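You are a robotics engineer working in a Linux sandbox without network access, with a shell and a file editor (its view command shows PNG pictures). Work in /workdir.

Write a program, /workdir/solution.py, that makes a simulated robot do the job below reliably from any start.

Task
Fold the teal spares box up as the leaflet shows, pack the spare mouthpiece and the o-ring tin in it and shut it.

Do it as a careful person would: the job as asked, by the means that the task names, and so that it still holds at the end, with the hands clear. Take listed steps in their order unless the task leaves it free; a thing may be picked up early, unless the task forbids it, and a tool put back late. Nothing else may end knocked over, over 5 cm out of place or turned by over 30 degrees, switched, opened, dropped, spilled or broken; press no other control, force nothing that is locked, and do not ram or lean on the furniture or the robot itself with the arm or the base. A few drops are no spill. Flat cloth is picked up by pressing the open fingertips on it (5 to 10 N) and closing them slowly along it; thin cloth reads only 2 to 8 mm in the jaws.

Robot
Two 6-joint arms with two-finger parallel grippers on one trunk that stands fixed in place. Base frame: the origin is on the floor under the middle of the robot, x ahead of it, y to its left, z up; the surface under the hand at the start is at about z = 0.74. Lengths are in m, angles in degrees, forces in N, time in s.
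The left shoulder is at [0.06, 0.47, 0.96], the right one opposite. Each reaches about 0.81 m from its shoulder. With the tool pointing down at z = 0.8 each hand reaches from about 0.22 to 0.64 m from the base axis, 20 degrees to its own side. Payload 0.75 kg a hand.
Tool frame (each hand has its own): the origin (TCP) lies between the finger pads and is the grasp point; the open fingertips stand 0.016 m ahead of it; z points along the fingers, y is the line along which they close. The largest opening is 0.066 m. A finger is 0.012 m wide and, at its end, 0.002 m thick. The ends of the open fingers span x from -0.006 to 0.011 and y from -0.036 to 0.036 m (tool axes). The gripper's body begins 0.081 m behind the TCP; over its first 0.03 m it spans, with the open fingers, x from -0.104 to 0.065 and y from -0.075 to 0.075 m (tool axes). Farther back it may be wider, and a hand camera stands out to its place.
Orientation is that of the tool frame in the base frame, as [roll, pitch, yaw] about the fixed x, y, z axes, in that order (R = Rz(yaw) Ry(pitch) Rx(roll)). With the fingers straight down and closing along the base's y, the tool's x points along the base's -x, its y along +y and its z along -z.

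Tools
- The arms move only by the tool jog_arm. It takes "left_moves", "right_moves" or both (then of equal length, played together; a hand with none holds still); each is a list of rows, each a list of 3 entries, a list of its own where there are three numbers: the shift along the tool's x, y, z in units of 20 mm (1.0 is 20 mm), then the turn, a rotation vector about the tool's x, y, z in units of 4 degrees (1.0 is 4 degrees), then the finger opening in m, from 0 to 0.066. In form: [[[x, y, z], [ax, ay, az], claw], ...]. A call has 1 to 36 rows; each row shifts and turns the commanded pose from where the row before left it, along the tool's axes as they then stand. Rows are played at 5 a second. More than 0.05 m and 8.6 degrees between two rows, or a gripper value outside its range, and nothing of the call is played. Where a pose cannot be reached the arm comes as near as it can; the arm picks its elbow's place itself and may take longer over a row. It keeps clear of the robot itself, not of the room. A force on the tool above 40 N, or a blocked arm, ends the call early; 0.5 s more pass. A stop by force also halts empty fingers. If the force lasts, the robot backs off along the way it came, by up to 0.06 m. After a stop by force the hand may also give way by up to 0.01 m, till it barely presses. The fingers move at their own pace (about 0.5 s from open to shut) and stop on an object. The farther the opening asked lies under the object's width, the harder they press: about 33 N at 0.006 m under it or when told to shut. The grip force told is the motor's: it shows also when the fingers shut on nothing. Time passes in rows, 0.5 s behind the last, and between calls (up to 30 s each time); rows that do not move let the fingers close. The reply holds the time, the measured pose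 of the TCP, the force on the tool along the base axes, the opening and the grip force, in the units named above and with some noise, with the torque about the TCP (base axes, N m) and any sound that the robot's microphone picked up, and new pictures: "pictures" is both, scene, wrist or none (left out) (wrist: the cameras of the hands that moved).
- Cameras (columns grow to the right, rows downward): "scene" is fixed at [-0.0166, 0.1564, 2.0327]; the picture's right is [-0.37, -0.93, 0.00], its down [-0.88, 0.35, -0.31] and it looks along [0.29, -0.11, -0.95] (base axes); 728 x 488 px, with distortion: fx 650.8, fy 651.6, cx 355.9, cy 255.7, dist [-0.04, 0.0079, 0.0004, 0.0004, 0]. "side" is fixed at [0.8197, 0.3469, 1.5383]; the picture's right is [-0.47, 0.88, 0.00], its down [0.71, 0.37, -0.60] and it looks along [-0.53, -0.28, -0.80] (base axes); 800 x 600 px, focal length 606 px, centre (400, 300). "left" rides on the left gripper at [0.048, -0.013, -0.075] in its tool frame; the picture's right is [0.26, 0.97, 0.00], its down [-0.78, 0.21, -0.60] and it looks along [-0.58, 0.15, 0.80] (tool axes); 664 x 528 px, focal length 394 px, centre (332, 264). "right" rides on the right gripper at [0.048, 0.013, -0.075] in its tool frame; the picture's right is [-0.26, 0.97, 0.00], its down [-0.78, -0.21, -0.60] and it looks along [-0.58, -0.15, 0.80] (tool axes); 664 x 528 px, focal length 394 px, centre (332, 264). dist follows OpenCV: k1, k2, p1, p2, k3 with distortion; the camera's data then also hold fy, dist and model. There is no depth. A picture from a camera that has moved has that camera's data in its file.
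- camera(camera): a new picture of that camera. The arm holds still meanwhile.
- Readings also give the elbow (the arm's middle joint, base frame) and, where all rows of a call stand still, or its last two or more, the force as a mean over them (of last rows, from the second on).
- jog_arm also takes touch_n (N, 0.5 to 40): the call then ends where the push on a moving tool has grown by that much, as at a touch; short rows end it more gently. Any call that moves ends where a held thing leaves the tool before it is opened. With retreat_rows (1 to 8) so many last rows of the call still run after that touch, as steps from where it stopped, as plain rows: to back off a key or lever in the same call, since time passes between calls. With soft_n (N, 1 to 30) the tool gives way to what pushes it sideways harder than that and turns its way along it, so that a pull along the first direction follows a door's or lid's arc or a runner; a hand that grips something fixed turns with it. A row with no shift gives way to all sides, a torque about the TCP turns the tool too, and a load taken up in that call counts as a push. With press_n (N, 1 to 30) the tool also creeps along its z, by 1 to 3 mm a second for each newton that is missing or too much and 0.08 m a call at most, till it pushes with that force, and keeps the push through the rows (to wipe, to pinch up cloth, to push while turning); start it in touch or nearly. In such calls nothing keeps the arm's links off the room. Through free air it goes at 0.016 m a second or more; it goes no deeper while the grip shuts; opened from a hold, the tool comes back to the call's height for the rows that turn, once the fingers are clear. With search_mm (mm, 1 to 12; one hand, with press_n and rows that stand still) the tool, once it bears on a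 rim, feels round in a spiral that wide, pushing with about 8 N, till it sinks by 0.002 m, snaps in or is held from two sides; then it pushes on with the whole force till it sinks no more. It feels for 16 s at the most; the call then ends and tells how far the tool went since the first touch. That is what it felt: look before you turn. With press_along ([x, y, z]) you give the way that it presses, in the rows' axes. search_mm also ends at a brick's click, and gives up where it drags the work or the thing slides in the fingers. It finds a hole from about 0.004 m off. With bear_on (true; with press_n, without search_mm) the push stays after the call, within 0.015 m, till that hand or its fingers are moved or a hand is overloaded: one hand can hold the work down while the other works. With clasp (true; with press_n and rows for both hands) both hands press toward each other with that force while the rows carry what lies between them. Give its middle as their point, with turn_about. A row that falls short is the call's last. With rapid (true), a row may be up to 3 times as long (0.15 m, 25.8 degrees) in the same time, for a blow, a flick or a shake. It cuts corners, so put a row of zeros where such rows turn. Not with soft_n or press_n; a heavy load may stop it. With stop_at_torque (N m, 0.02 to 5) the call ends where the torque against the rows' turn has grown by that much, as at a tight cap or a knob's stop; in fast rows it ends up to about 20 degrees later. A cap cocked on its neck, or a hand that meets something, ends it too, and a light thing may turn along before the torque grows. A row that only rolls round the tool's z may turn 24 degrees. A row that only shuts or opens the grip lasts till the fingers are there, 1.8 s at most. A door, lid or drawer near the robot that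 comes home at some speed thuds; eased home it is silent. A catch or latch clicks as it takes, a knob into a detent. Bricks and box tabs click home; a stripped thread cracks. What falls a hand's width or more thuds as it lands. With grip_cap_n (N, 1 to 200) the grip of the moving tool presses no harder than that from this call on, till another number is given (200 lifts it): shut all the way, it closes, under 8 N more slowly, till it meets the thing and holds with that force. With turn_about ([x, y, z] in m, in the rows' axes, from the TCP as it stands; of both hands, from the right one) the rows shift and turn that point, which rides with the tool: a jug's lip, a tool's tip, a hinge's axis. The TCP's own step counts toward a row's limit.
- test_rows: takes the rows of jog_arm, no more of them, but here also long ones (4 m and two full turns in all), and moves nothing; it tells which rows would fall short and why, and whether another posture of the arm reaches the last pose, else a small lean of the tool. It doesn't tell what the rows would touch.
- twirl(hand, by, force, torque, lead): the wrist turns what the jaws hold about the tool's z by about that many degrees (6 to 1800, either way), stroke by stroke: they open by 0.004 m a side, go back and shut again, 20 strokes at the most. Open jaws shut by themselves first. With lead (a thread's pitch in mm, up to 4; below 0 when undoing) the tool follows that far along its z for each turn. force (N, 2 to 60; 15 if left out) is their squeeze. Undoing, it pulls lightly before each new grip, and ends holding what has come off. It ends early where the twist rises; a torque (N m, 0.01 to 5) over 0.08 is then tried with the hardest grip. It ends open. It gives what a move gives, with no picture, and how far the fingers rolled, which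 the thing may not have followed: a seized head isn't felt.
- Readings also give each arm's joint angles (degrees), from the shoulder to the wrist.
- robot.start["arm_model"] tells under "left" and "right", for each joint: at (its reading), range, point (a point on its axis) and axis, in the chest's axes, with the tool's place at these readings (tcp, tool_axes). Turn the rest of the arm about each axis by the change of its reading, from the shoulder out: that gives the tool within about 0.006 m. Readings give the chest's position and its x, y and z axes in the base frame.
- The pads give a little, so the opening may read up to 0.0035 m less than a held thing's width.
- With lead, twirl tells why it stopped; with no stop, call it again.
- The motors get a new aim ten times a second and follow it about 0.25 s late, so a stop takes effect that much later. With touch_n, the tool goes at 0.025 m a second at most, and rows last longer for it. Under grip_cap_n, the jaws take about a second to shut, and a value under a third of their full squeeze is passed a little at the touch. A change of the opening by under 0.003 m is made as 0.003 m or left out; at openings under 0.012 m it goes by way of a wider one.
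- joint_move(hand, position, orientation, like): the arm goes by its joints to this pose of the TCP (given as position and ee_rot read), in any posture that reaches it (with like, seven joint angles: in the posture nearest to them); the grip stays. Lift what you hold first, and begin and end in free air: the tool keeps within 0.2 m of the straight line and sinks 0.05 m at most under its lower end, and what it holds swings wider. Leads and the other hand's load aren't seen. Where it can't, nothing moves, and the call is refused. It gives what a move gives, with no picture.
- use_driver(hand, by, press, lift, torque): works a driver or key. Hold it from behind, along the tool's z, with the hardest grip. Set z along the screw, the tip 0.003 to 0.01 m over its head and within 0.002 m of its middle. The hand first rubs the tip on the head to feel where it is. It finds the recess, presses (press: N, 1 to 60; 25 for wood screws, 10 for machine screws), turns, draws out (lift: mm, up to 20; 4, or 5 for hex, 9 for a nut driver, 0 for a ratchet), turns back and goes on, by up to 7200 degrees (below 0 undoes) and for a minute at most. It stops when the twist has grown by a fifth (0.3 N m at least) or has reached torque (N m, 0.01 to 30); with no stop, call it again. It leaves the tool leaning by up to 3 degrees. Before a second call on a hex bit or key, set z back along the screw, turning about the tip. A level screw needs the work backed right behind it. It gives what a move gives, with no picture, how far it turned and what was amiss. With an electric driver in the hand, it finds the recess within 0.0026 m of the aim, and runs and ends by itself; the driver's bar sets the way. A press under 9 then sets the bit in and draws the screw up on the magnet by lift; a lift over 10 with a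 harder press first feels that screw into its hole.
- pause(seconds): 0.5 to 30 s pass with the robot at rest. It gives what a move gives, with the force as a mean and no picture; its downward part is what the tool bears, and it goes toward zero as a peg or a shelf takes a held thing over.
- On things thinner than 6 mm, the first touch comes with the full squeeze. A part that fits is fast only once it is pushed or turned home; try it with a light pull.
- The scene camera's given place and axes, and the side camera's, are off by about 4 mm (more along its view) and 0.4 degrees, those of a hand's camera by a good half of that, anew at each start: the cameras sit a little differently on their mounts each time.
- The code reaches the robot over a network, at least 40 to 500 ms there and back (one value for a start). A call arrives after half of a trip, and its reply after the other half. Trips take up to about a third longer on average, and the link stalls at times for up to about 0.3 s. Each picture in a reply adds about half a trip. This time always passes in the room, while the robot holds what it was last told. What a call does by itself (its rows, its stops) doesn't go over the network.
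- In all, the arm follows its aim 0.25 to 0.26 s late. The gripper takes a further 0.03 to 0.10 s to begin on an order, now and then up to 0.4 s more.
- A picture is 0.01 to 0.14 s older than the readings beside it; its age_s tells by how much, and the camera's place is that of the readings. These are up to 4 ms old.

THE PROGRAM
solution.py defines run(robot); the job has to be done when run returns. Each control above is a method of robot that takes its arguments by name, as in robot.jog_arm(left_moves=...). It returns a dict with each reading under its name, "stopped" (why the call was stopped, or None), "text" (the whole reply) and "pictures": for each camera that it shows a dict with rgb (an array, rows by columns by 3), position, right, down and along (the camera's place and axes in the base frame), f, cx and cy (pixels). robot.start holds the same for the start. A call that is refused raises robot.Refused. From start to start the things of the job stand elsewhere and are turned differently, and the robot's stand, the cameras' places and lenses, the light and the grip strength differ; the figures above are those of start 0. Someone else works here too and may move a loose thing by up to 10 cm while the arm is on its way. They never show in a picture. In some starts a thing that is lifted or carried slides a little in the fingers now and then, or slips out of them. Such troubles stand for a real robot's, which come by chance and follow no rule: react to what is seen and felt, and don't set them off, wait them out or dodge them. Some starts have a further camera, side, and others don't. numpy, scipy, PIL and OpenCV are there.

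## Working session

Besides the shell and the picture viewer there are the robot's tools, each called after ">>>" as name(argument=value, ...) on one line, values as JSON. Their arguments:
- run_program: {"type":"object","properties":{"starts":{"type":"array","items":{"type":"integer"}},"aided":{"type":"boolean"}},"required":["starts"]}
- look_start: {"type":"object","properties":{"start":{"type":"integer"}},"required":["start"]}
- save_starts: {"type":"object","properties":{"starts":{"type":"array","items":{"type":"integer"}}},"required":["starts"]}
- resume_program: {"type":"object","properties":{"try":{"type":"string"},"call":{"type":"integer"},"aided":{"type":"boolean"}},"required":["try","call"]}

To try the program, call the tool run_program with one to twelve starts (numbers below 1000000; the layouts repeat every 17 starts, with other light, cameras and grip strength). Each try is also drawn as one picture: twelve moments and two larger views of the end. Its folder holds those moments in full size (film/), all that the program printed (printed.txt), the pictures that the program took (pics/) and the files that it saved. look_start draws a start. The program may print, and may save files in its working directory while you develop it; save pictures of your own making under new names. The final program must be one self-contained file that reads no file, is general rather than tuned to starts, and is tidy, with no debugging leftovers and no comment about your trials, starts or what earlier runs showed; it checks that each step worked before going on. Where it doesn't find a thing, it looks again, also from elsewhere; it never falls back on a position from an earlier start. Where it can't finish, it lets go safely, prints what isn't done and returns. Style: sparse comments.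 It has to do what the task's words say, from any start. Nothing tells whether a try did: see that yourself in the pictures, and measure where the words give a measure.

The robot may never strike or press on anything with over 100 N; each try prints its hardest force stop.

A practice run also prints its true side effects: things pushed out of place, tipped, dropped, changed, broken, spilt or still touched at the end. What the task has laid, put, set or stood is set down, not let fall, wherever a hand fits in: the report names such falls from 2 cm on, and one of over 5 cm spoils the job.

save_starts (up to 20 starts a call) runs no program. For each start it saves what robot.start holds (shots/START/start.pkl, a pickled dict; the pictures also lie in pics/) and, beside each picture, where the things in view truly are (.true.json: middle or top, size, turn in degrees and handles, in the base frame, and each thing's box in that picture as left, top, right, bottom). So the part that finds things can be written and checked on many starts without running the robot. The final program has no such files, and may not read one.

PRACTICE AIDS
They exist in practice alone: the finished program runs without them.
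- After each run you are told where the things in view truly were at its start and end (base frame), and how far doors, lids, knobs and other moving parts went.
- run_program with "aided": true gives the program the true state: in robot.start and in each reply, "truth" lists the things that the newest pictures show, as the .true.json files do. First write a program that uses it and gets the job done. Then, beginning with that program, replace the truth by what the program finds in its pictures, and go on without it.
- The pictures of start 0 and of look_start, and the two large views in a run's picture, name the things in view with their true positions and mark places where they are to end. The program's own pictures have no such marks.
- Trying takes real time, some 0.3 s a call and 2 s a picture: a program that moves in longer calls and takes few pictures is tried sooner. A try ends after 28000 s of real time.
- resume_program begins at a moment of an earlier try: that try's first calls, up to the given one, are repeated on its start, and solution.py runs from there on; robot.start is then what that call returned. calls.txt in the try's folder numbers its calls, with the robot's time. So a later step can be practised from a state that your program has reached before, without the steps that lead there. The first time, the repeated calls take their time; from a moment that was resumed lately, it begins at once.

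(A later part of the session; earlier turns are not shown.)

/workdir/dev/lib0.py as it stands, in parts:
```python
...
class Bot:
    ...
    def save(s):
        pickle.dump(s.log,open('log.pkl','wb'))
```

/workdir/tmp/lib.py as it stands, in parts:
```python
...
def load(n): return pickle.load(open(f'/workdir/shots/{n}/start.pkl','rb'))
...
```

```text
truly, parts that move: teal spares box right back ear turns from 90 (shut) to 0 (open) degrees: 0 at the start, -20.3 to 151.6 on the way, 89.5 at the end; teal spares box inner wall turns from 90 (shut) to 0 (open) degrees: -0 at the start, -0 to 108.4 on the way, 87.9 at the end; teal spares box right lid wing turns from 90 (shut) to 0 (open) degrees: 0 at the start, 0 to 151.8 on the way, 89.8 at the end; teal spares box wall top turns from 90 (shut) to 0 (open) degrees: -0 at the start, -0.7 to 100.9 on the way, 91.4 at the end; teal spares box back wall turns from 90 (shut) to 0 (open) degrees: -0 at the start, -6 to 90.5 on the way, 87.8 at the end; teal spares box front wall turns from 90 (shut) to 0 (open) degrees: -0 at the start, -4.8 to 90.4 on the way, 89.5 at the end; teal spares box lid turns from 90 (shut) to 0 (open) degrees: -0 at the start, -0.3 to 92.9 on the way, 92.2 at the end; teal spares box right side turns from 90 (shut) to 0 (open) degrees: -0 at the start, -0 to 146.5 on the way, 89.5 at the end
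The box is folded, packed and shut.

start 98: the program ran to its end; ended at 1040 s after 533 calls; force stops 0; side effects: none; picture: runs/085_start98/film.png
truly, at the start (base frame, m): teal spares box middle [0.41, -0.109, 0.741], turned 21.0 degrees; spare mouthpiece middle [0.427, 0.206, 0.749], turned 29.0 degrees; teal spares box inside top [0.41, -0.108, 0.742], turned 21.0 degrees; o-ring tin middle [0.426, -0.336, 0.748], turned -95.0 degrees; teal spares box lid middle [0.351, 0.05, 0.741], turned to -0.0 degrees (shut 90.0, open 0.0); teal spares box back wall middle [0.38, -0.028, 0.741], turned to -0.0 degrees (shut 90.0, open 0.0); teal spares box lid flap middle [0.323, 0.123, 0.741], turned to -0.0 degrees (shut 90.0, open 0.0); teal spares box right lid wing middle [0.441, 0.087, 0.741], turned to 0.0 degrees (shut 90.0, open 0.0); teal spares box left lid wing middle [0.258, 0.018, 0.741], turned to 0.0 degrees (shut 90.0, open 0.0); teal spares box right back ear middle [0.481, 0.009, 0.741], turned to 0.0 degrees (shut 90.0, open 0.0); teal spares box left back ear middle [0.279, -0.067, 0.741], turned to 0.0 degrees (shut 90.0, open 0.0); teal spares box left front ear middle [0.34, -0.228, 0.741], turned to -0.0 degrees (shut 90.0, open 0.0); teal spares box inner wall middle [0.461, -0.245, 0.741], turned to -0.0 degrees (shut 90.0, open 0.0); teal spares box wall top middle [0.451, -0.218, 0.741], turned to -0.0 degrees (shut 90.0, open 0.0); teal spares box front wall middle [0.441, -0.191, 0.741], turned to -0.0 degrees (shut 90.0, open 0.0); teal spares box right side middle [0.512, -0.071, 0.741], turned to -0.0 degrees (shut 90.0, open 0.0)
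truly, at the end (base frame, m): teal spares box middle [0.351, -0.011, 0.741], turned 0.0 degrees; spare mouthpiece middle [0.324, -0.007, 0.751], turned 91.0 degrees; teal spares box inside top [0.351, -0.01, 0.742], turned 0.0 degrees; o-ring tin middle [0.386, -0.009, 0.75], turned -96.0 degrees; teal spares box wall top middle [0.351, -0.069, 0.795], turned to 90.8 degrees (shut 90.0, open 0.0); teal spares box front wall middle [0.351, -0.071, 0.768], turned to 89.5 degrees (shut 90.0, open 0.0); teal spares box lid flap middle [0.351, -0.062, 0.772], turned to 87.4 degrees (shut 90.0, open 0.0); teal spares box inner wall middle [0.351, -0.066, 0.768], turned to 88.4 degrees (shut 90.0, open 0.0); teal spares box right front ear middle [0.403, -0.069, 0.768], turned to 89.6 degrees (shut 90.0, open 0.0); teal spares box left front ear middle [0.299, -0.068, 0.768], turned to 89.6 degrees (shut 90.0, open 0.0); teal spares box lid middle [0.351, -0.006, 0.795], turned to 92.4 degrees (shut 90.0, open 0.0); teal spares box right lid wing middle [0.429, -0.009, 0.775], turned to 90.1 degrees (shut 90.0, open 0.0); teal spares box left lid wing middle [0.274, -0.008, 0.775], turned to 90.2 degrees (shut 90.0, open 0.0); teal spares box right side middle [0.432, -0.012, 0.768], turned to 89.5 degrees (shut 90.0, open 0.0); teal spares box left side middle [0.27, -0.01, 0.768], turned to 89.5 degrees (shut 90.0, open 0.0); teal spares box back wall middle [0.352, 0.05, 0.768], turned to 87.8 degrees (shut 90.0, open 0.0)
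truly, parts that move: teal spares box lid turns from 90 (shut) to 0 (open) degrees: -0 at the start, -0.4 to 92.7 on the way, 92.4 at the end; teal spares box back wall turns from 90 (shut) to 0 (open) degrees: -0 at the start, -2.9 to 90.5 on the way, 87.8 at the end; teal spares box lid flap turns from 90 (shut) to 0 (open) degrees: -0 at the start, -15.4 to 122.5 on the way, 87.4 at the end; teal spares box right lid wing turns from 90 (shut) to 0 (open) degrees: 0 at the start, 0 to 152.1 on the way, 90.1 at the end; teal spares box left lid wing turns from 90 (shut) to 0 (open) degrees: 0 at the start, 0 to 152.3 on the way, 90.2 at the end; teal spares box right back ear turns from 90 (shut) to 0 (open) degrees: 0 at the start, -23 to 150.7 on the way, 89.5 at the end; teal spares box left back ear turns from 90 (shut) to 0 (open) degrees: 0 at the start, -26.9 to 149.9 on the way, 89.5 at the end; teal spares box left front ear turns from 90 (shut) to 0 (open) degrees: -0 at the start, -27 to 149.8 on the way, 89.6 at the end
The box is folded, packed and shut.

start 99: the program ran to its end; ended at 1017 s after 524 calls; force stops 0; side effects: none; picture: runs/085_start99/film.png
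truly, at the start (base frame, m): teal spares box middle [0.396, -0.089, 0.741], turned 9.0 degrees; spare mouthpiece middle [0.394, 0.241, 0.749], turned 2.0 degrees; teal spares box inside top [0.396, -0.088, 0.742], turned 9.0 degrees; o-ring tin middle [0.451, -0.318, 0.748], turned -84.0 degrees; teal spares box inner wall middle [0.417, -0.232, 0.741], turned to -0.0 degrees (shut 90.0, open 0.0); teal spares box wall top middle [0.413, -0.204, 0.741], turned to -0.0 degrees (shut 90.0, open 0.0); teal spares box front wall middle [0.409, -0.175, 0.741], turned to -0.0 degrees (shut 90.0, open 0.0); teal spares box right front ear middle [0.515, -0.158, 0.741], turned to -0.0 degrees (shut 90.0, open 0.0); teal spares box left front ear middle [0.302, -0.191, 0.741], turned to -0.0 degrees (shut 90.0, open 0.0); teal spares box left lid wing middle [0.274, 0.067, 0.741], turned to 0.0 degrees (shut 90.0, open 0.0); blue hose middle [0.552, -0.455, 0.744]; teal spares box left back ear middle [0.276, -0.02, 0.741], turned to 0.0 degrees (shut 90.0, open 0.0); teal spares box lid middle [0.37, 0.079, 0.741], turned to -0.0 degrees (shut 90.0, open 0.0); teal spares box lid flap middle [0.359, 0.157, 0.741], turned to -0.0 degrees (shut 90.0, open 0.0); teal spares box back wall middle [0.383, -0.003, 0.741], turned to -0.0 degrees (shut 90.0, open 0.0); teal spares box right side middle [0.503, -0.073, 0.741], turned to -0.0 degrees (shut 90.0, open 0.0)
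truly, at the end (base frame, m): teal spares box middle [0.348, -0.007, 0.741], turned -1.0 degrees; spare mouthpiece middle [0.321, -0.003, 0.751], turned 90.0 degrees; teal spares box inside top [0.348, -0.005, 0.742], turned -1.0 degrees; o-ring tin middle [0.385, -0.006, 0.75], turned -85.0 degrees; teal spares box wall top middle [0.347, -0.064, 0.795], turned to 89.1 degrees (shut 90.0, open 0.0); teal spares box front wall middle [0.347, -0.066, 0.768], turned to 89.5 degrees (shut 90.0, open 0.0); teal spares box inner wall middle [0.347, -0.061, 0.768], turned to 90.2 degrees (shut 90.0, open 0.0); teal spares box lid flap middle [0.347, -0.058, 0.77], turned to 86.5 degrees (shut 90.0, open 0.0); teal spares box right front ear middle [0.399, -0.065, 0.768], turned to 89.6 degrees (shut 90.0, open 0.0); teal spares box left front ear middle [0.296, -0.063, 0.768], turned to 89.6 degrees (shut 90.0, open 0.0); teal spares box lid middle [0.349, -0.001, 0.794], turned to 93.4 degrees (shut 90.0, open 0.0); teal spares box right lid wing middle [0.426, -0.005, 0.774], turned to 89.9 degrees (shut 90.0, open 0.0); teal spares box right side middle [0.429, -0.008, 0.768], turned to 89.9 degrees (shut 90.0, open 0.0); teal spares box left lid wing middle [0.271, -0.002, 0.774], turned to 90.2 degrees (shut 90.0, open 0.0); teal spares box left side middle [0.267, -0.005, 0.768], turned to 89.8 degrees (shut 90.0, open 0.0); teal spares box back wall middle [0.35, 0.054, 0.768], turned to 87.8 degrees (shut 90.0, open 0.0)
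truly, parts that move: teal spares box inner wall turns from 90 (shut) to 0 (open) degrees: -0 at the start, -0 to 109.6 on the way, 90.2 at the end; teal spares box wall top turns from 90 (shut) to 0 (open) degrees: -0 at the start, -0.5 to 101.8 on the way, 89.1 at the end; teal spares box front wall turns from 90 (shut) to 0 (open) degrees: -0 at the start, -3.9 to 90.5 on the way, 89.5 at the end; teal spares box right front ear turns from 90 (shut) to 0 (open) degrees: -0 at the start, -25.5 to 148.2 on the way, 89.6 at the end; teal spares box left front ear turns from 90 (shut) to 0 (open) degrees: -0 at the start, -23.6 to 150 on the way, 89.6 at the end; teal spares box left lid wing turns from 90 (shut) to 0 (open) degrees: 0 at the start, 0 to 152.5 on the way, 90.2 at the end; teal spares box left back ear turns from 90 (shut) to 0 (open) degrees: 0 at the start, -23.5 to 150.5 on the way, 89.5 at the end; teal spares box lid turns from 90 (shut) to 0 (open) degrees: -0 at the start, -0.4 to 93.4 on the way, 93.4 at the end
The box is folded, packed and shut.

start 100: the program ran to its end; ended at 1005 s after 491 calls; force stops 0; side effects: none; picture: runs/085_start100/film.png
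truly, at the start (base frame, m): teal spares box middle [0.435, -0.048, 0.741], turned 20.0 degrees; spare mouthpiece middle [0.43, 0.289, 0.749], turned -27.0 degrees; teal spares box inside top [0.435, -0.047, 0.742], turned 20.0 degrees; o-ring tin middle [0.47, -0.265, 0.748], turned -90.0 degrees; teal spares box lid middle [0.376, 0.111, 0.741], turned to -0.0 degrees (shut 90.0, open 0.0); teal spares box left lid wing middle [0.284, 0.08, 0.741], turned to 0.0 degrees (shut 90.0, open 0.0); teal spares box lid flap middle [0.349, 0.185, 0.741], turned to -0.0 degrees (shut 90.0, open 0.0); teal spares box back wall middle [0.405, 0.033, 0.741], turned to -0.0 degrees (shut 90.0, open 0.0); teal spares box left back ear middle [0.304, -0.005, 0.741], turned to 0.0 degrees (shut 90.0, open 0.0); teal spares box right lid wing middle [0.466, 0.148, 0.741], turned to 0.0 degrees (shut 90.0, open 0.0); teal spares box left side middle [0.334, -0.086, 0.741], turned to -0.0 degrees (shut 90.0, open 0.0); teal spares box left front ear middle [0.364, -0.167, 0.741], turned to -0.0 degrees (shut 90.0, open 0.0); teal spares box right back ear middle [0.506, 0.07, 0.741], turned to 0.0 degrees (shut 90.0, open 0.0); teal spares box front wall middle [0.465, -0.13, 0.741], turned to -0.0 degrees (shut 90.0, open 0.0); teal spares box wall top middle [0.475, -0.157, 0.741], turned to -0.0 degrees (shut 90.0, open 0.0); teal spares box inner wall middle [0.485, -0.184, 0.741], turned to -0.0 degrees (shut 90.0, open 0.0)
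truly, at the end (base frame, m): teal spares box middle [0.348, -0.01, 0.741], turned -1.0 degrees; spare mouthpiece middle [0.317, -0.006, 0.751], turned 90.0 degrees; teal spares box inside top [0.348, -0.009, 0.742], turned -1.0 degrees; o-ring tin middle [0.385, -0.009, 0.75], turned -92.0 degrees; teal spares box wall top middle [0.347, -0.068, 0.795], turned to 90.0 degrees (shut 90.0, open 0.0); teal spares box front wall middle [0.347, -0.07, 0.768], turned to 89.5 degrees (shut 90.0, open 0.0); teal spares box inner wall middle [0.347, -0.065, 0.768], turned to 89.2 degrees (shut 90.0, open 0.0); teal spares box lid flap middle [0.347, -0.062, 0.771], turned to 87.0 degrees (shut 90.0, open 0.0); teal spares box right front ear middle [0.399, -0.069, 0.768], turned to 89.6 degrees (shut 90.0, open 0.0); teal spares box left front ear middle [0.295, -0.067, 0.768], turned to 89.6 degrees (shut 90.0, open 0.0); teal spares box lid middle [0.348, -0.005, 0.794], turned to 92.9 degrees (shut 90.0, open 0.0); teal spares box right lid wing middle [0.426, -0.01, 0.774], turned to 90.3 degrees (shut 90.0, open 0.0); teal spares box right side middle [0.43, -0.012, 0.768], turned to 89.5 degrees (shut 90.0, open 0.0); teal spares box left lid wing middle [0.271, -0.006, 0.774], turned to 89.9 degrees (shut 90.0, open 0.0); teal spares box left side middle [0.267, -0.009, 0.768], turned to 90.0 degrees (shut 90.0, open 0.0); teal spares box back wall middle [0.35, 0.05, 0.768], turned to 87.8 degrees (shut 90.0, open 0.0)
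truly, parts that move: teal spares box lid turns from 90 (shut) to 0 (open) degrees: -0 at the start, -0.4 to 93 on the way, 92.9 at the end; teal spares box left lid wing turns from 90 (shut) to 0 (open) degrees: 0 at the start, 0 to 152 on the way, 89.9 at the end; teal spares box lid flap turns from 90 (shut) to 0 (open) degrees: -0 at the start, -14.1 to 124.4 on the way, 87 at the end; teal spares box back wall turns from 90 (shut) to 0 (open) degrees: -0 at the start, -4.3 to 90.4 on the way, 87.8 at the end; teal spares box left back ear turns from 90 (shut) to 0 (open) degrees: 0 at the start, -30.1 to 150.1 on the way, 89.5 at the end; teal spares box right lid wing turns from 90 (shut) to 0 (open) degrees: 0 at the start, 0 to 152.6 on the way, 90.3 at the end; teal spares box left side turns from 90 (shut) to 0 (open) degrees: -0 at the start, -0 to 150.7 on the way, 90 at the end; teal spares box left front ear turns from 90 (shut) to 0 (open) degrees: -0 at the start, -30.2 to 149.8 on the way, 89.6 at the end
slide the blank into reach: the box was not recognised
The box is folded, packed and shut.

start 101: the program ran to its end; ended at 1134 s after 484 calls; force stops 0; side effects: none; picture: runs/085_start101/film.png
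truly, at the start (base frame, m): teal spares box middle [0.336, -0.025, 0.741], turned -3.0 degrees; spare mouthpiece middle [0.355, 0.3, 0.749], turned 17.0 degrees; teal spares box inside top [0.336, -0.024, 0.742], turned -3.0 degrees; o-ring tin middle [0.282, -0.252, 0.748], turned -129.0 degrees; teal spares box lid flap middle [0.349, 0.223, 0.741], turned to -0.0 degrees (shut 90.0, open 0.0); teal spares box lid middle [0.345, 0.145, 0.741], turned to -0.0 degrees (shut 90.0, open 0.0); teal spares box right lid wing middle [0.443, 0.143, 0.741], turned to 0.0 degrees (shut 90.0, open 0.0); teal spares box left lid wing middle [0.248, 0.153, 0.741], turned to 0.0 degrees (shut 90.0, open 0.0); teal spares box inner wall middle [0.328, -0.17, 0.741], turned to -0.0 degrees (shut 90.0, open 0.0); teal spares box wall top middle [0.33, -0.141, 0.741], turned to -0.0 degrees (shut 90.0, open 0.0); teal spares box back wall middle [0.341, 0.062, 0.741], turned to -0.0 degrees (shut 90.0, open 0.0); teal spares box front wall middle [0.332, -0.111, 0.741], turned to -0.0 degrees (shut 90.0, open 0.0); teal spares box right front ear middle [0.439, -0.117, 0.741], turned to -0.0 degrees (shut 90.0, open 0.0); teal spares box right back ear middle [0.448, 0.055, 0.741], turned to 0.0 degrees (shut 90.0, open 0.0); teal spares box left back ear middle [0.233, 0.067, 0.741], turned to 0.0 degrees (shut 90.0, open 0.0); teal spares box left front ear middle [0.224, -0.106, 0.741], turned to -0.0 degrees (shut 90.0, open 0.0)
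truly, at the end (base frame, m): teal spares box middle [0.351, -0.009, 0.741], turned -1.0 degrees; spare mouthpiece middle [0.323, -0.004, 0.751], turned 91.0 degrees; teal spares box inside top [0.351, -0.008, 0.742], turned -1.0 degrees; o-ring tin middle [0.388, -0.009, 0.75], turned -130.0 degrees; teal spares box wall top middle [0.35, -0.067, 0.795], turned to 89.0 degrees (shut 90.0, open 0.0); teal spares box front wall middle [0.35, -0.069, 0.768], turned to 89.5 degrees (shut 90.0, open 0.0); teal spares box inner wall middle [0.35, -0.064, 0.768], turned to 90.2 degrees (shut 90.0, open 0.0); teal spares box lid flap middle [0.35, -0.061, 0.77], turned to 86.7 degrees (shut 90.0, open 0.0); teal spares box right front ear middle [0.402, -0.068, 0.768], turned to 89.6 degrees (shut 90.0, open 0.0); teal spares box left front ear middle [0.299, -0.066, 0.768], turned to 89.6 degrees (shut 90.0, open 0.0); teal spares box lid middle [0.351, -0.004, 0.794], turned to 93.2 degrees (shut 90.0, open 0.0); teal spares box right lid wing middle [0.429, -0.008, 0.774], turned to 90.2 degrees (shut 90.0, open 0.0); teal spares box left lid wing middle [0.274, -0.005, 0.774], turned to 90.1 degrees (shut 90.0, open 0.0); teal spares box right side middle [0.432, -0.011, 0.768], turned to 89.6 degrees (shut 90.0, open 0.0); teal spares box left side middle [0.27, -0.008, 0.768], turned to 90.1 degrees (shut 90.0, open 0.0); teal spares box back wall middle [0.352, 0.051, 0.768], turned to 87.8 degrees (shut 90.0, open 0.0)
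truly, parts that move: teal spares box lid flap turns from 90 (shut) to 0 (open) degrees: -0 at the start, -15.3 to 118.7 on the way, 86.7 at the end; teal spares box lid turns from 90 (shut) to 0 (open) degrees: -0 at the start, -0.3 to 93.2 on the way, 93.2 at the end; teal spares box right lid wing turns from 90 (shut) to 0 (open) degrees: 0 at the start, 0 to 152.4 on the way, 90.2 at the end; teal spares box left lid wing turns from 90 (shut) to 0 (open) degrees: 0 at the start, 0 to 152.2 on the way, 90.1 at the end; teal spares box inner wall turns from 90 (shut) to 0 (open) degrees: -0 at the start, -0 to 108.5 on the way, 90.2 at the end; teal spares box wall top turns from 90 (shut) to 0 (open) degrees: -0 at the start, -0.7 to 101.8 on the way, 89 at the end; teal spares box back wall turns from 90 (shut) to 0 (open) degrees: -0 at the start, -2.8 to 90.4 on the way, 87.8 at the end; teal spares box front wall turns from 90 (shut) to 0 (open) degrees: -0 at the start, -3 to 90.5 on the way, 89.5 at the end
The box is folded, packed and shut.

start 102: the program ran to its end; ended at 1110 s after 514 calls; force stops 0; side effects: none; picture: runs/085_start102/film.png
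truly, at the start (base frame, m): teal spares box middle [0.359, -0.031, 0.741], turned -12.0 degrees; spare mouthpiece middle [0.379, 0.291, 0.749], turned 10.0 degrees; teal spares box inside top [0.359, -0.029, 0.742], turned -12.0 degrees; o-ring tin middle [0.393, -0.251, 0.748], turned -88.0 degrees; teal spares box left lid wing middle [0.301, 0.159, 0.741], turned to 0.0 degrees (shut 90.0, open 0.0); teal spares box lid middle [0.395, 0.135, 0.741], turned to -0.0 degrees (shut 90.0, open 0.0); teal spares box left back ear middle [0.272, 0.076, 0.741], turned to 0.0 degrees (shut 90.0, open 0.0); teal spares box back wall middle [0.378, 0.054, 0.741], turned to -0.0 degrees (shut 90.0, open 0.0); teal spares box lid flap middle [0.412, 0.212, 0.741], turned to -0.0 degrees (shut 90.0, open 0.0); teal spares box wall top middle [0.334, -0.144, 0.741], turned to -0.0 degrees (shut 90.0, open 0.0); teal spares box front wall middle [0.341, -0.115, 0.741], turned to -0.0 degrees (shut 90.0, open 0.0); teal spares box inner wall middle [0.328, -0.172, 0.741], turned to -0.0 degrees (shut 90.0, open 0.0); teal spares box right lid wing middle [0.491, 0.118, 0.741], turned to 0.0 degrees (shut 90.0, open 0.0); teal spares box left side middle [0.254, -0.007, 0.741], turned to -0.0 degrees (shut 90.0, open 0.0); teal spares box left front ear middle [0.235, -0.092, 0.741], turned to -0.0 degrees (shut 90.0, open 0.0); teal spares box right front ear middle [0.446, -0.138, 0.741], turned to -0.0 degrees (shut 90.0, open 0.0)
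truly, at the end (base frame, m): teal spares box middle [0.354, -0.005, 0.741], turned -1.0 degrees; spare mouthpiece middle [0.326, -0.002, 0.751], turned 90.0 degrees; teal spares box inside top [0.354, -0.003, 0.742], turned -1.0 degrees; o-ring tin middle [0.389, -0.003, 0.75], turned -89.0 degrees; teal spares box wall top middle [0.353, -0.062, 0.795], turned to 91.2 degrees (shut 90.0, open 0.0); teal spares box front wall middle [0.353, -0.064, 0.768], turned to 89.5 degrees (shut 90.0, open 0.0); teal spares box lid flap middle [0.353, -0.056, 0.772], turned to 87.5 degrees (shut 90.0, open 0.0); teal spares box inner wall middle [0.353, -0.059, 0.768], turned to 88.1 degrees (shut 90.0, open 0.0); teal spares box left front ear middle [0.302, -0.061, 0.768], turned to 89.6 degrees (shut 90.0, open 0.0); teal spares box right front ear middle [0.405, -0.063, 0.768], turned to 89.6 degrees (shut 90.0, open 0.0); teal spares box lid middle [0.354, 0.001, 0.795], turned to 92.4 degrees (shut 90.0, open 0.0); teal spares box left lid wing middle [0.277, -0.001, 0.775], turned to 90.2 degrees (shut 90.0, open 0.0); teal spares box right lid wing middle [0.432, -0.003, 0.775], turned to 89.5 degrees (shut 90.0, open 0.0); teal spares box left side middle [0.273, -0.003, 0.768], turned to 89.8 degrees (shut 90.0, open 0.0); teal spares box right side middle [0.435, -0.006, 0.768], turned to 89.5 degrees (shut 90.0, open 0.0); teal spares box back wall middle [0.355, 0.056, 0.768], turned to 87.8 degrees (shut 90.0, open 0.0)
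truly, parts that move: teal spares box left lid wing turns from 90 (shut) to 0 (open) degrees: 0 at the start, 0 to 152.1 on the way, 90.2 at the end; teal spares box lid turns from 90 (shut) to 0 (open) degrees: -0 at the start, -0.3 to 93 on the way, 92.4 at the end; teal spares box left back ear turns from 90 (shut) to 0 (open) degrees: 0 at the start, -27.1 to 150.3 on the way, 89.5 at the end; teal spares box back wall turns from 90 (shut) to 0 (open) degrees: -0 at the start, -4.6 to 90.5 on the way, 87.8 at the end; teal spares box lid flap turns from 90 (shut) to 0 (open) degrees: -0 at the start, -14.7 to 131.5 on the way, 87.5 at the end; teal spares box wall top turns from 90 (shut) to 0 (open) degrees: -0 at the start, -0.8 to 101.6 on the way, 91.2 at the end; teal spares box front wall turns from 90 (shut) to 0 (open) degrees: -0 at the start, -3.1 to 90.4 on the way, 89.5 at the end; teal spares box inner wall turns from 90 (shut) to 0 (open) degrees: -0 at the start, -0 to 104.8 on the way, 88.1 at the end
The box is folded, packed and shut.

start 103: the program ran to its end; ended at 988 s after 487 calls; force stops 0; side effects: none; picture: runs/085_start103/film.png
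truly, at the start (base frame, m): teal spares box middle [0.298, 0.014, 0.741], turned 23.0 degrees; spare mouthpiece middle [0.315, 0.303, 0.749], turned 6.0 degrees; teal spares box inside top [0.297, 0.015, 0.742], turned 23.0 degrees; o-ring tin middle [0.345, -0.228, 0.748], turned -112.0 degrees; teal spares box right lid wing middle [0.319, 0.212, 0.741], turned to 0.0 degrees (shut 90.0, open 0.0); teal spares box right back ear middle [0.362, 0.136, 0.741], turned to 0.0 degrees (shut 90.0, open 0.0); teal spares box lid middle [0.23, 0.17, 0.741], turned to -0.0 degrees (shut 90.0, open 0.0); teal spares box back wall middle [0.263, 0.094, 0.741], turned to -0.0 degrees (shut 90.0, open 0.0); teal spares box right side middle [0.397, 0.057, 0.741], turned to -0.0 degrees (shut 90.0, open 0.0); teal spares box lid flap middle [0.199, 0.242, 0.741], turned to -0.0 degrees (shut 90.0, open 0.0); teal spares box left front ear middle [0.233, -0.108, 0.741], turned to -0.0 degrees (shut 90.0, open 0.0); teal spares box front wall middle [0.332, -0.065, 0.741], turned to -0.0 degrees (shut 90.0, open 0.0); teal spares box wall top middle [0.344, -0.092, 0.741], turned to -0.0 degrees (shut 90.0, open 0.0); teal spares box inner wall middle [0.355, -0.119, 0.741], turned to -0.0 degrees (shut 90.0, open 0.0); teal spares box left side middle [0.198, -0.029, 0.741], turned to -0.0 degrees (shut 90.0, open 0.0); teal spares box left lid wing middle [0.14, 0.134, 0.741], turned to 0.0 degrees (shut 90.0, open 0.0)
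truly, at the end (base frame, m): teal spares box middle [0.347, -0.01, 0.741], turned -1.0 degrees; spare mouthpiece middle [0.317, -0.007, 0.751], turned 90.0 degrees; teal spares box inside top [0.347, -0.009, 0.742], turned -1.0 degrees; o-ring tin middle [0.38, -0.01, 0.75], turned -113.0 degrees; teal spares box wall top middle [0.346, -0.068, 0.795], turned to 90.2 degrees (shut 90.0, open 0.0); teal spares box front wall middle [0.346, -0.07, 0.768], turned to 89.5 degrees (shut 90.0, open 0.0); teal spares box inner wall middle [0.346, -0.065, 0.768], turned to 89.0 degrees (shut 90.0, open 0.0); teal spares box lid flap middle [0.346, -0.061, 0.767], turned to 85.1 degrees (shut 90.0, open 0.0); teal spares box right front ear middle [0.398, -0.068, 0.768], turned to 89.6 degrees (shut 90.0, open 0.0); teal spares box left front ear middle [0.295, -0.067, 0.768], turned to 89.6 degrees (shut 90.0, open 0.0); teal spares box lid middle [0.348, -0.005, 0.792], turned to 94.8 degrees (shut 90.0, open 0.0); teal spares box right lid wing middle [0.425, -0.008, 0.772], turned to 88.5 degrees (shut 90.0, open 0.0); teal spares box left lid wing middle [0.27, -0.005, 0.772], turned to 89.2 degrees (shut 90.0, open 0.0); teal spares box right side middle [0.429, -0.012, 0.768], turned to 89.7 degrees (shut 90.0, open 0.0); teal spares box left side middle [0.266, -0.009, 0.768], turned to 89.7 degrees (shut 90.0, open 0.0); teal spares box back wall middle [0.349, 0.05, 0.768], turned to 87.9 degrees (shut 90.0, open 0.0)
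truly, parts that move: teal spares box right lid wing turns from 90 (shut) to 0 (open) degrees: 0 at the start, 0 to 151.3 on the way, 88.5 at the end; teal spares box right back ear turns from 90 (shut) to 0 (open) degrees: 0 at the start, -27.7 to 149.9 on the way, 89.5 at the end; teal spares box lid turns from 90 (shut) to 0 (open) degrees: -0 at the start, -0.5 to 94.8 on the way, 94.8 at the end; teal spares box back wall turns from 90 (shut) to 0 (open) degrees: -0 at the start, -2.4 to 90.5 on the way, 87.9 at the end; teal spares box right side turns from 90 (shut) to 0 (open) degrees: -0 at the start, -0 to 149.4 on the way, 89.7 at the end; teal spares box lid flap turns from 90 (shut) to 0 (open) degrees: -0 at the start, -12 to 106.6 on the way, 85.1 at the end; teal spares box left front ear turns from 90 (shut) to 0 (open) degrees: -0 at the start, -27.7 to 150.1 on the way, 89.6 at the end; teal spares box front wall turns from 90 (shut) to 0 (open) degrees: -0 at the start, -2.9 to 90.5 on the way, 89.5 at the end
The box is folded, packed and shut.

start 104: the program ran to its end; ended at 1045 s after 486 calls; force stops 0; side effects: none; picture: runs/085_start104/film.png
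truly, at the start (base frame, m): teal spares box middle [0.277, 0.1, 0.741], turned -23.0 degrees; spare mouthpiece middle [0.32, 0.405, 0.749], turned 0.0 degrees; teal spares box inside top [0.277, 0.101, 0.742], turned -23.0 degrees; o-ring tin middle [0.325, -0.131, 0.748], turned -89.0 degrees; teal spares box lid flap middle [0.373, 0.329, 0.741], turned to -0.0 degrees (shut 90.0, open 0.0); teal spares box lid middle [0.342, 0.257, 0.741], turned to -0.0 degrees (shut 90.0, open 0.0); teal spares box front wall middle [0.243, 0.02, 0.741], turned to -0.0 degrees (shut 90.0, open 0.0); teal spares box wall top middle [0.232, -0.007, 0.741], turned to -0.0 degrees (shut 90.0, open 0.0); teal spares box right front ear middle [0.343, -0.021, 0.741], turned to -0.0 degrees (shut 90.0, open 0.0); teal spares box left lid wing middle [0.254, 0.297, 0.741], turned to 0.0 degrees (shut 90.0, open 0.0); teal spares box inner wall middle [0.221, -0.034, 0.741], turned to -0.0 degrees (shut 90.0, open 0.0); teal spares box right side middle [0.377, 0.058, 0.741], turned to -0.0 degrees (shut 90.0, open 0.0); teal spares box right lid wing middle [0.434, 0.222, 0.741], turned to 0.0 degrees (shut 90.0, open 0.0); teal spares box back wall middle [0.31, 0.18, 0.741], turned to -0.0 degrees (shut 90.0, open 0.0); teal spares box left back ear middle [0.211, 0.221, 0.741], turned to 0.0 degrees (shut 90.0, open 0.0); teal spares box left front ear middle [0.144, 0.062, 0.741], turned to -0.0 degrees (shut 90.0, open 0.0)
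truly, at the end (base frame, m): teal spares box middle [0.344, -0.004, 0.741], turned -1.0 degrees; spare mouthpiece middle [0.317, 0.001, 0.751], turned 91.0 degrees; teal spares box inside top [0.344, -0.002, 0.742], turned -1.0 degrees; o-ring tin middle [0.378, -0.004, 0.75], turned -89.0 degrees; teal spares box wall top middle [0.343, -0.061, 0.795], turned to 90.5 degrees (shut 90.0, open 0.0); teal spares box front wall middle [0.343, -0.063, 0.768], turned to 89.5 degrees (shut 90.0, open 0.0); teal spares box lid flap middle [0.343, -0.055, 0.771], turned to 87.3 degrees (shut 90.0, open 0.0); teal spares box inner wall middle [0.343, -0.058, 0.768], turned to 88.7 degrees (shut 90.0, open 0.0); teal spares box right front ear middle [0.395, -0.062, 0.768], turned to 89.6 degrees (shut 90.0, open 0.0); teal spares box left front ear middle [0.291, -0.06, 0.768], turned to 89.6 degrees (shut 90.0, open 0.0); teal spares box lid middle [0.344, 0.002, 0.795], turned to 92.6 degrees (shut 90.0, open 0.0); teal spares box right lid wing middle [0.422, -0.003, 0.775], turned to 89.9 degrees (shut 90.0, open 0.0); teal spares box left lid wing middle [0.267, 0.001, 0.775], turned to 90.4 degrees (shut 90.0, open 0.0); teal spares box right side middle [0.425, -0.005, 0.768], turned to 89.9 degrees (shut 90.0, open 0.0); teal spares box left side middle [0.263, -0.002, 0.768], turned to 89.9 degrees (shut 90.0, open 0.0); teal spares box back wall middle [0.346, 0.057, 0.768], turned to 87.8 degrees (shut 90.0, open 0.0)
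truly, parts that move: teal spares box lid flap turns from 90 (shut) to 0 (open) degrees: -0 at the start, -15.5 to 133.6 on the way, 87.3 at the end; teal spares box lid turns from 90 (shut) to 0 (open) degrees: -0 at the start, -0.4 to 93 on the way, 92.6 at the end; teal spares box front wall turns from 90 (shut) to 0 (open) degrees: -0 at the start, -2.3 to 90.5 on the way, 89.5 at the end; teal spares box wall top turns from 90 (shut) to 0 (open) degrees: -0 at the start, -0.8 to 101.7 on the way, 90.5 at the end; teal spares box right front ear turns from 90 (shut) to 0 (open) degrees: -0 at the start, -23.4 to 149.4 on the way, 89.6 at the end; teal spares box left lid wing turns from 90 (shut) to 0 (open) degrees: 0 at the start, 0 to 152.3 on the way, 90.4 at the end; teal spares box inner wall turns from 90 (shut) to 0 (open) degrees: -0 at the start, -0 to 108.6 on the way, 88.7 at the end; teal spares box right side turns from 90 (shut) to 0 (open) degrees: -0 at the start, -0 to 147.6 on the way, 89.9 at the end
pack the mouthpiece: the mouthpiece was missed
The box is folded, packed and shut.

start 105: the program ran to its end; ended at 1261 s after 521 calls; force stops 0; side effects: none; picture: runs/085_start105/film.png
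truly, at the start (base frame, m): teal spares box middle [0.377, -0.002, 0.741], turned 25.0 degrees; spare mouthpiece middle [0.377, 0.295, 0.749], turned -4.0 degrees; teal spares box inside top [0.377, -0.001, 0.742], turned 25.0 degrees; o-ring tin middle [0.372, -0.233, 0.748], turned -104.0 degrees; teal spares box lid middle [0.306, 0.152, 0.741], turned to -0.0 degrees (shut 90.0, open 0.0); teal spares box back wall middle [0.341, 0.077, 0.741], turned to -0.0 degrees (shut 90.0, open 0.0); teal spares box lid flap middle [0.272, 0.223, 0.741], turned to -0.0 degrees (shut 90.0, open 0.0); teal spares box right lid wing middle [0.393, 0.196, 0.741], turned to 0.0 degrees (shut 90.0, open 0.0); teal spares box left lid wing middle [0.216, 0.113, 0.741], turned to 0.0 degrees (shut 90.0, open 0.0); teal spares box right back ear middle [0.439, 0.122, 0.741], turned to 0.0 degrees (shut 90.0, open 0.0); teal spares box left back ear middle [0.243, 0.03, 0.741], turned to 0.0 degrees (shut 90.0, open 0.0); teal spares box left side middle [0.28, -0.048, 0.741], turned to -0.0 degrees (shut 90.0, open 0.0); teal spares box right side middle [0.475, 0.044, 0.741], turned to -0.0 degrees (shut 90.0, open 0.0); teal spares box left front ear middle [0.317, -0.126, 0.741], turned to -0.0 degrees (shut 90.0, open 0.0); teal spares box front wall middle [0.414, -0.081, 0.741], turned to -0.0 degrees (shut 90.0, open 0.0); teal spares box wall top middle [0.427, -0.107, 0.741], turned to -0.0 degrees (shut 90.0, open 0.0)
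truly, at the end (base frame, m): teal spares box middle [0.353, -0.007, 0.741], turned -1.0 degrees; spare mouthpiece middle [0.326, -0.004, 0.751], turned 90.0 degrees; teal spares box inside top [0.353, -0.006, 0.742], turned -1.0 degrees; o-ring tin middle [0.388, -0.008, 0.75], turned -105.0 degrees; teal spares box wall top middle [0.352, -0.065, 0.795], turned to 91.4 degrees (shut 90.0, open 0.0); teal spares box front wall middle [0.352, -0.067, 0.768], turned to 89.5 degrees (shut 90.0, open 0.0); teal spares box inner wall middle [0.353, -0.062, 0.768], turned to 87.8 degrees (shut 90.0, open 0.0); teal spares box lid flap middle [0.353, -0.059, 0.77], turned to 86.8 degrees (shut 90.0, open 0.0); teal spares box right front ear middle [0.404, -0.066, 0.768], turned to 89.6 degrees (shut 90.0, open 0.0); teal spares box left front ear middle [0.301, -0.064, 0.768], turned to 89.6 degrees (shut 90.0, open 0.0); teal spares box lid middle [0.353, -0.002, 0.794], turned to 93.1 degrees (shut 90.0, open 0.0); teal spares box right lid wing middle [0.431, -0.006, 0.774], turned to 90.0 degrees (shut 90.0, open 0.0); teal spares box left lid wing middle [0.276, -0.003, 0.774], turned to 90.0 degrees (shut 90.0, open 0.0); teal spares box right side middle [0.434, -0.009, 0.768], turned to 90.1 degrees (shut 90.0, open 0.0); teal spares box left side middle [0.272, -0.006, 0.768], turned to 90.0 degrees (shut 90.0, open 0.0); teal spares box back wall middle [0.354, 0.053, 0.768], turned to 87.8 degrees (shut 90.0, open 0.0)
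truly, parts that move: teal spares box lid turns from 90 (shut) to 0 (open) degrees: -0 at the start, -0.4 to 93.1 on the way, 93.1 at the end; teal spares box back wall turns from 90 (shut) to 0 (open) degrees: -0 at the start, -3.4 to 90.5 on the way, 87.8 at the end; teal spares box lid flap turns from 90 (shut) to 0 (open) degrees: -0 at the start, -14.9 to 129 on the way, 86.8 at the end; teal spares box right lid wing turns from 90 (shut) to 0 (open) degrees: 0 at the start, 0 to 151.8 on the way, 90 at the end; teal spares box left lid wing turns from 90 (shut) to 0 (open) degrees: 0 at the start, 0 to 151.7 on the way, 90 at the end; teal spares box right back ear turns from 90 (shut) to 0 (open) degrees: 0 at the start, -19.7 to 149.9 on the way, 89.5 at the end; teal spares box left back ear turns from 90 (shut) to 0 (open) degrees: 0 at the start, -27.7 to 150 on the way, 89.5 at the end; teal spares box left side turns from 90 (shut) to 0 (open) degrees: -0 at the start, -0 to 149.7 on the way, 90 at the end
The box is folded, packed and shut.

start 109: the program ran to its end; ended at 1286 s after 522 calls; force stops 0; side effects: none; picture: runs/085_start109/film.png
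truly, at the start (base frame, m): teal spares box middle [0.384, 0.059, 0.741], turned -34.0 degrees; spare mouthpiece middle [0.39, 0.362, 0.749], turned -5.0 degrees; teal spares box inside top [0.385, 0.06, 0.742], turned -34.0 degrees; o-ring tin middle [0.389, -0.169, 0.748], turned -80.0 degrees; teal spares box inner wall middle [0.304, -0.062, 0.741], turned to -0.0 degrees (shut 90.0, open 0.0); teal spares box wall top middle [0.32, -0.038, 0.741], turned to -0.0 degrees (shut 90.0, open 0.0); teal spares box front wall middle [0.336, -0.014, 0.741], turned to -0.0 degrees (shut 90.0, open 0.0); teal spares box right front ear middle [0.426, -0.073, 0.741], turned to -0.0 degrees (shut 90.0, open 0.0); teal spares box right side middle [0.474, -0.001, 0.741], turned to -0.0 degrees (shut 90.0, open 0.0); teal spares box left back ear middle [0.342, 0.19, 0.741], turned to 0.0 degrees (shut 90.0, open 0.0); teal spares box left front ear middle [0.246, 0.046, 0.741], turned to -0.0 degrees (shut 90.0, open 0.0); teal spares box left lid wing middle [0.398, 0.257, 0.741], turned to 0.0 degrees (shut 90.0, open 0.0); teal spares box back wall middle [0.432, 0.131, 0.741], turned to -0.0 degrees (shut 90.0, open 0.0); teal spares box left side middle [0.294, 0.118, 0.741], turned to -0.0 degrees (shut 90.0, open 0.0); teal spares box lid middle [0.478, 0.2, 0.741], turned to -0.0 degrees (shut 90.0, open 0.0); teal spares box right back ear middle [0.521, 0.071, 0.741], turned to 0.0 degrees (shut 90.0, open 0.0)
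truly, at the end (base frame, m): teal spares box middle [0.353, -0.007, 0.741], turned -1.0 degrees; spare mouthpiece middle [0.326, -0.005, 0.751], turned 90.0 degrees; teal spares box inside top [0.353, -0.006, 0.742], turned -1.0 degrees; o-ring tin middle [0.387, -0.006, 0.75], turned -81.0 degrees; teal spares box wall top middle [0.352, -0.065, 0.795], turned to 89.7 degrees (shut 90.0, open 0.0); teal spares box front wall middle [0.352, -0.067, 0.768], turned to 89.5 degrees (shut 90.0, open 0.0); teal spares box lid flap middle [0.352, -0.058, 0.772], turned to 87.4 degrees (shut 90.0, open 0.0); teal spares box inner wall middle [0.352, -0.062, 0.768], turned to 89.5 degrees (shut 90.0, open 0.0); teal spares box right front ear middle [0.404, -0.065, 0.768], turned to 89.6 degrees (shut 90.0, open 0.0); teal spares box left front ear middle [0.3, -0.064, 0.768], turned to 89.6 degrees (shut 90.0, open 0.0); teal spares box lid middle [0.353, -0.002, 0.795], turned to 92.4 degrees (shut 90.0, open 0.0); teal spares box right lid wing middle [0.43, -0.006, 0.775], turned to 90.5 degrees (shut 90.0, open 0.0); teal spares box left lid wing middle [0.275, -0.004, 0.775], turned to 90.5 degrees (shut 90.0, open 0.0); teal spares box right side middle [0.434, -0.008, 0.768], turned to 89.8 degrees (shut 90.0, open 0.0); teal spares box left side middle [0.272, -0.006, 0.768], turned to 90.0 degrees (shut 90.0, open 0.0); teal spares box back wall middle [0.353, 0.053, 0.768], turned to 87.8 degrees (shut 90.0, open 0.0)
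truly, parts that move: teal spares box inner wall turns from 90 (shut) to 0 (open) degrees: -0 at the start, -0 to 107.1 on the way, 89.5 at the end; teal spares box wall top turns from 90 (shut) to 0 (open) degrees: -0 at the start, -0.7 to 101.4 on the way, 89.7 at the end; teal spares box front wall turns from 90 (shut) to 0 (open) degrees: -0 at the start, -2.8 to 90.4 on the way, 89.5 at the end; teal spares box right front ear turns from 90 (shut) to 0 (open) degrees: -0 at the start, -22.8 to 149.9 on the way, 89.6 at the end; teal spares box right side turns from 90 (shut) to 0 (open) degrees: -0 at the start, -0 to 147.4 on the way, 89.8 at the end; teal spares box left back ear turns from 90 (shut) to 0 (open) degrees: 0 at the start, -34.6 to 150.1 on the way, 89.5 at the end; teal spares box left front ear turns from 90 (shut) to 0 (open) degrees: -0 at the start, -34.7 to 150 on the way, 89.6 at the end; teal spares box left lid wing turns from 90 (shut) to 0 (open) degrees: 0 at the start, 0 to 152.5 on the way, 90.5 at the end
The box is folded, packed and shut.
```

```bash
cd /workdir; cmp solution.py old/solution_085.py && cmp solution.py runs/085_start109/solution.py && echo final-in-place; python3 - <<'E'
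from PIL import Image, ImageDraw
import glob,os,json,numpy as np,cv2
S=[95,96,97,98,99,100,101,102,103,104,105,109]
W,H=330,262
im=Image.new('RGB',(W*4,H*3))
for i,n in enumerate(S):
    f=sorted(glob.glob('runs/085_start%d/pics/*_scene.png'%n))[-1]
    d=json.load(open(f[:-4]+'.json'))
    q=(np.array([.35,-.005,.77])-d['position'])@np.c_[d['right'],d['down'],d['along']]
    x,y=d['cx']+d['f']*q[0]/q[2],d['cy']+d['f']*q[1]/q[2]
    a=Image.open(f).convert('RGB').crop((int(x-110),int(y-87),int(x+110),int(y+87))).resize((W,H),Image.LANCZOS)
    ImageDraw.Draw(a).text((5,5),str(n),fill=(255,0,0)); im.paste(a,(i%4*W,i//4*H))
im.save('tmp/ends.png')
# the mouthpiece in start 104, as the fixed camera saw it
last=None
for f in sorted(glob.glob('runs/085_start104/pics/*_scene.png')):
    c=cv2.imread(f).astype(float); m=((c[...,2]-c[...,1])/(c[...,2]+20)>.3)&(c[...,1]>c[...,0]+15)&(c[...,2]>140)
    k,l,st,mid=cv2.connectedComponentsWithStats(m.astype(np.uint8))
    if k<2: continue
    j=1+st[1:,4].argmax()
    if st[j,4]<120: continue
    d=json.load(open(f[:-4]+'.json')); r=np.c_[d['right'],d['down'],d['along']]@[(mid[j][0]-d['cx'])/d['f'],(mid[j][1]-d['cy'])/d['f'],1]
    p=np.round(1000*(d['position']+r*(.75-d['position'][2])/r[2]))[:2]
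    if last is None or abs(p-last).max()>20: print(os.path.basename(f),p,st[j,4])
    last=p
E
```

```text
final-in-place
000_scene.png [331. 402.] 226
450_scene.png [413. 347.] 191
499_scene.png [326. -10.] 224
```

View /workdir/tmp/ends.png

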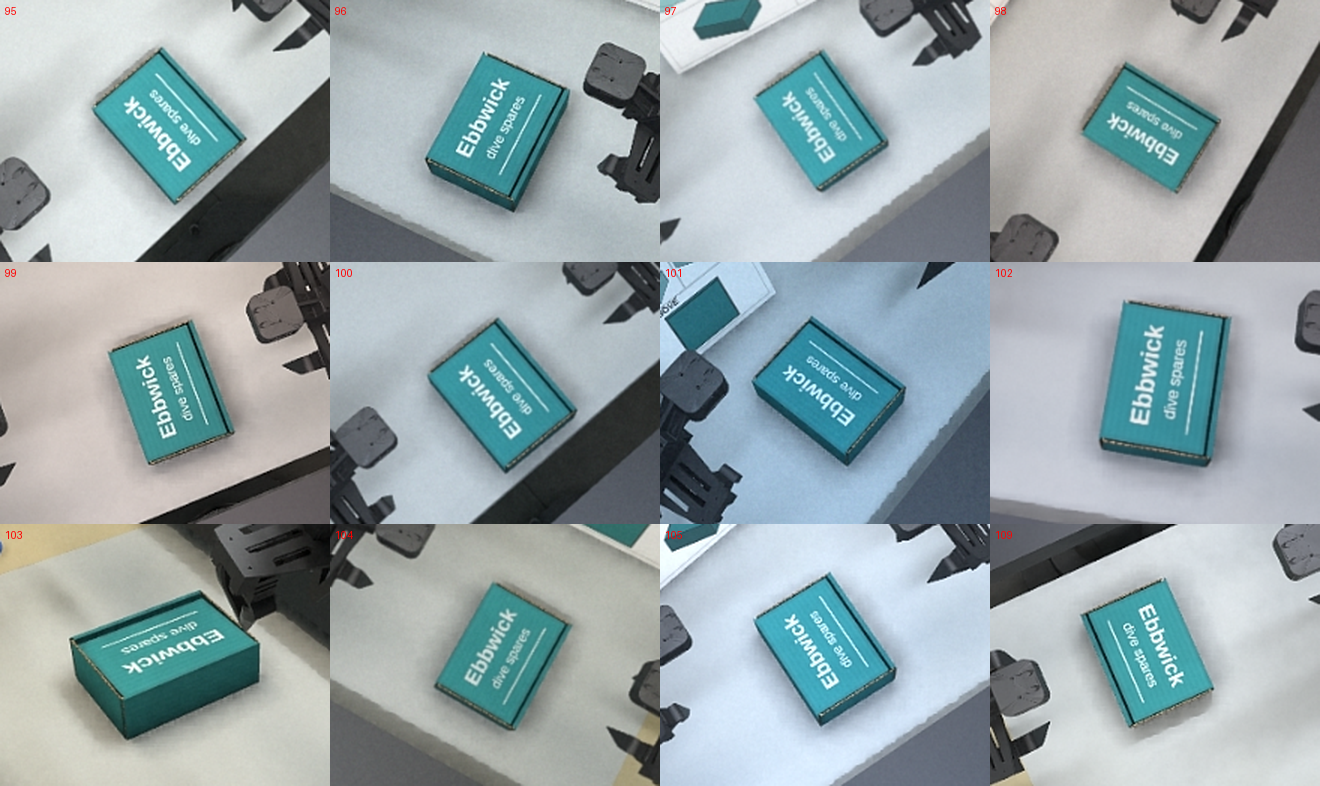

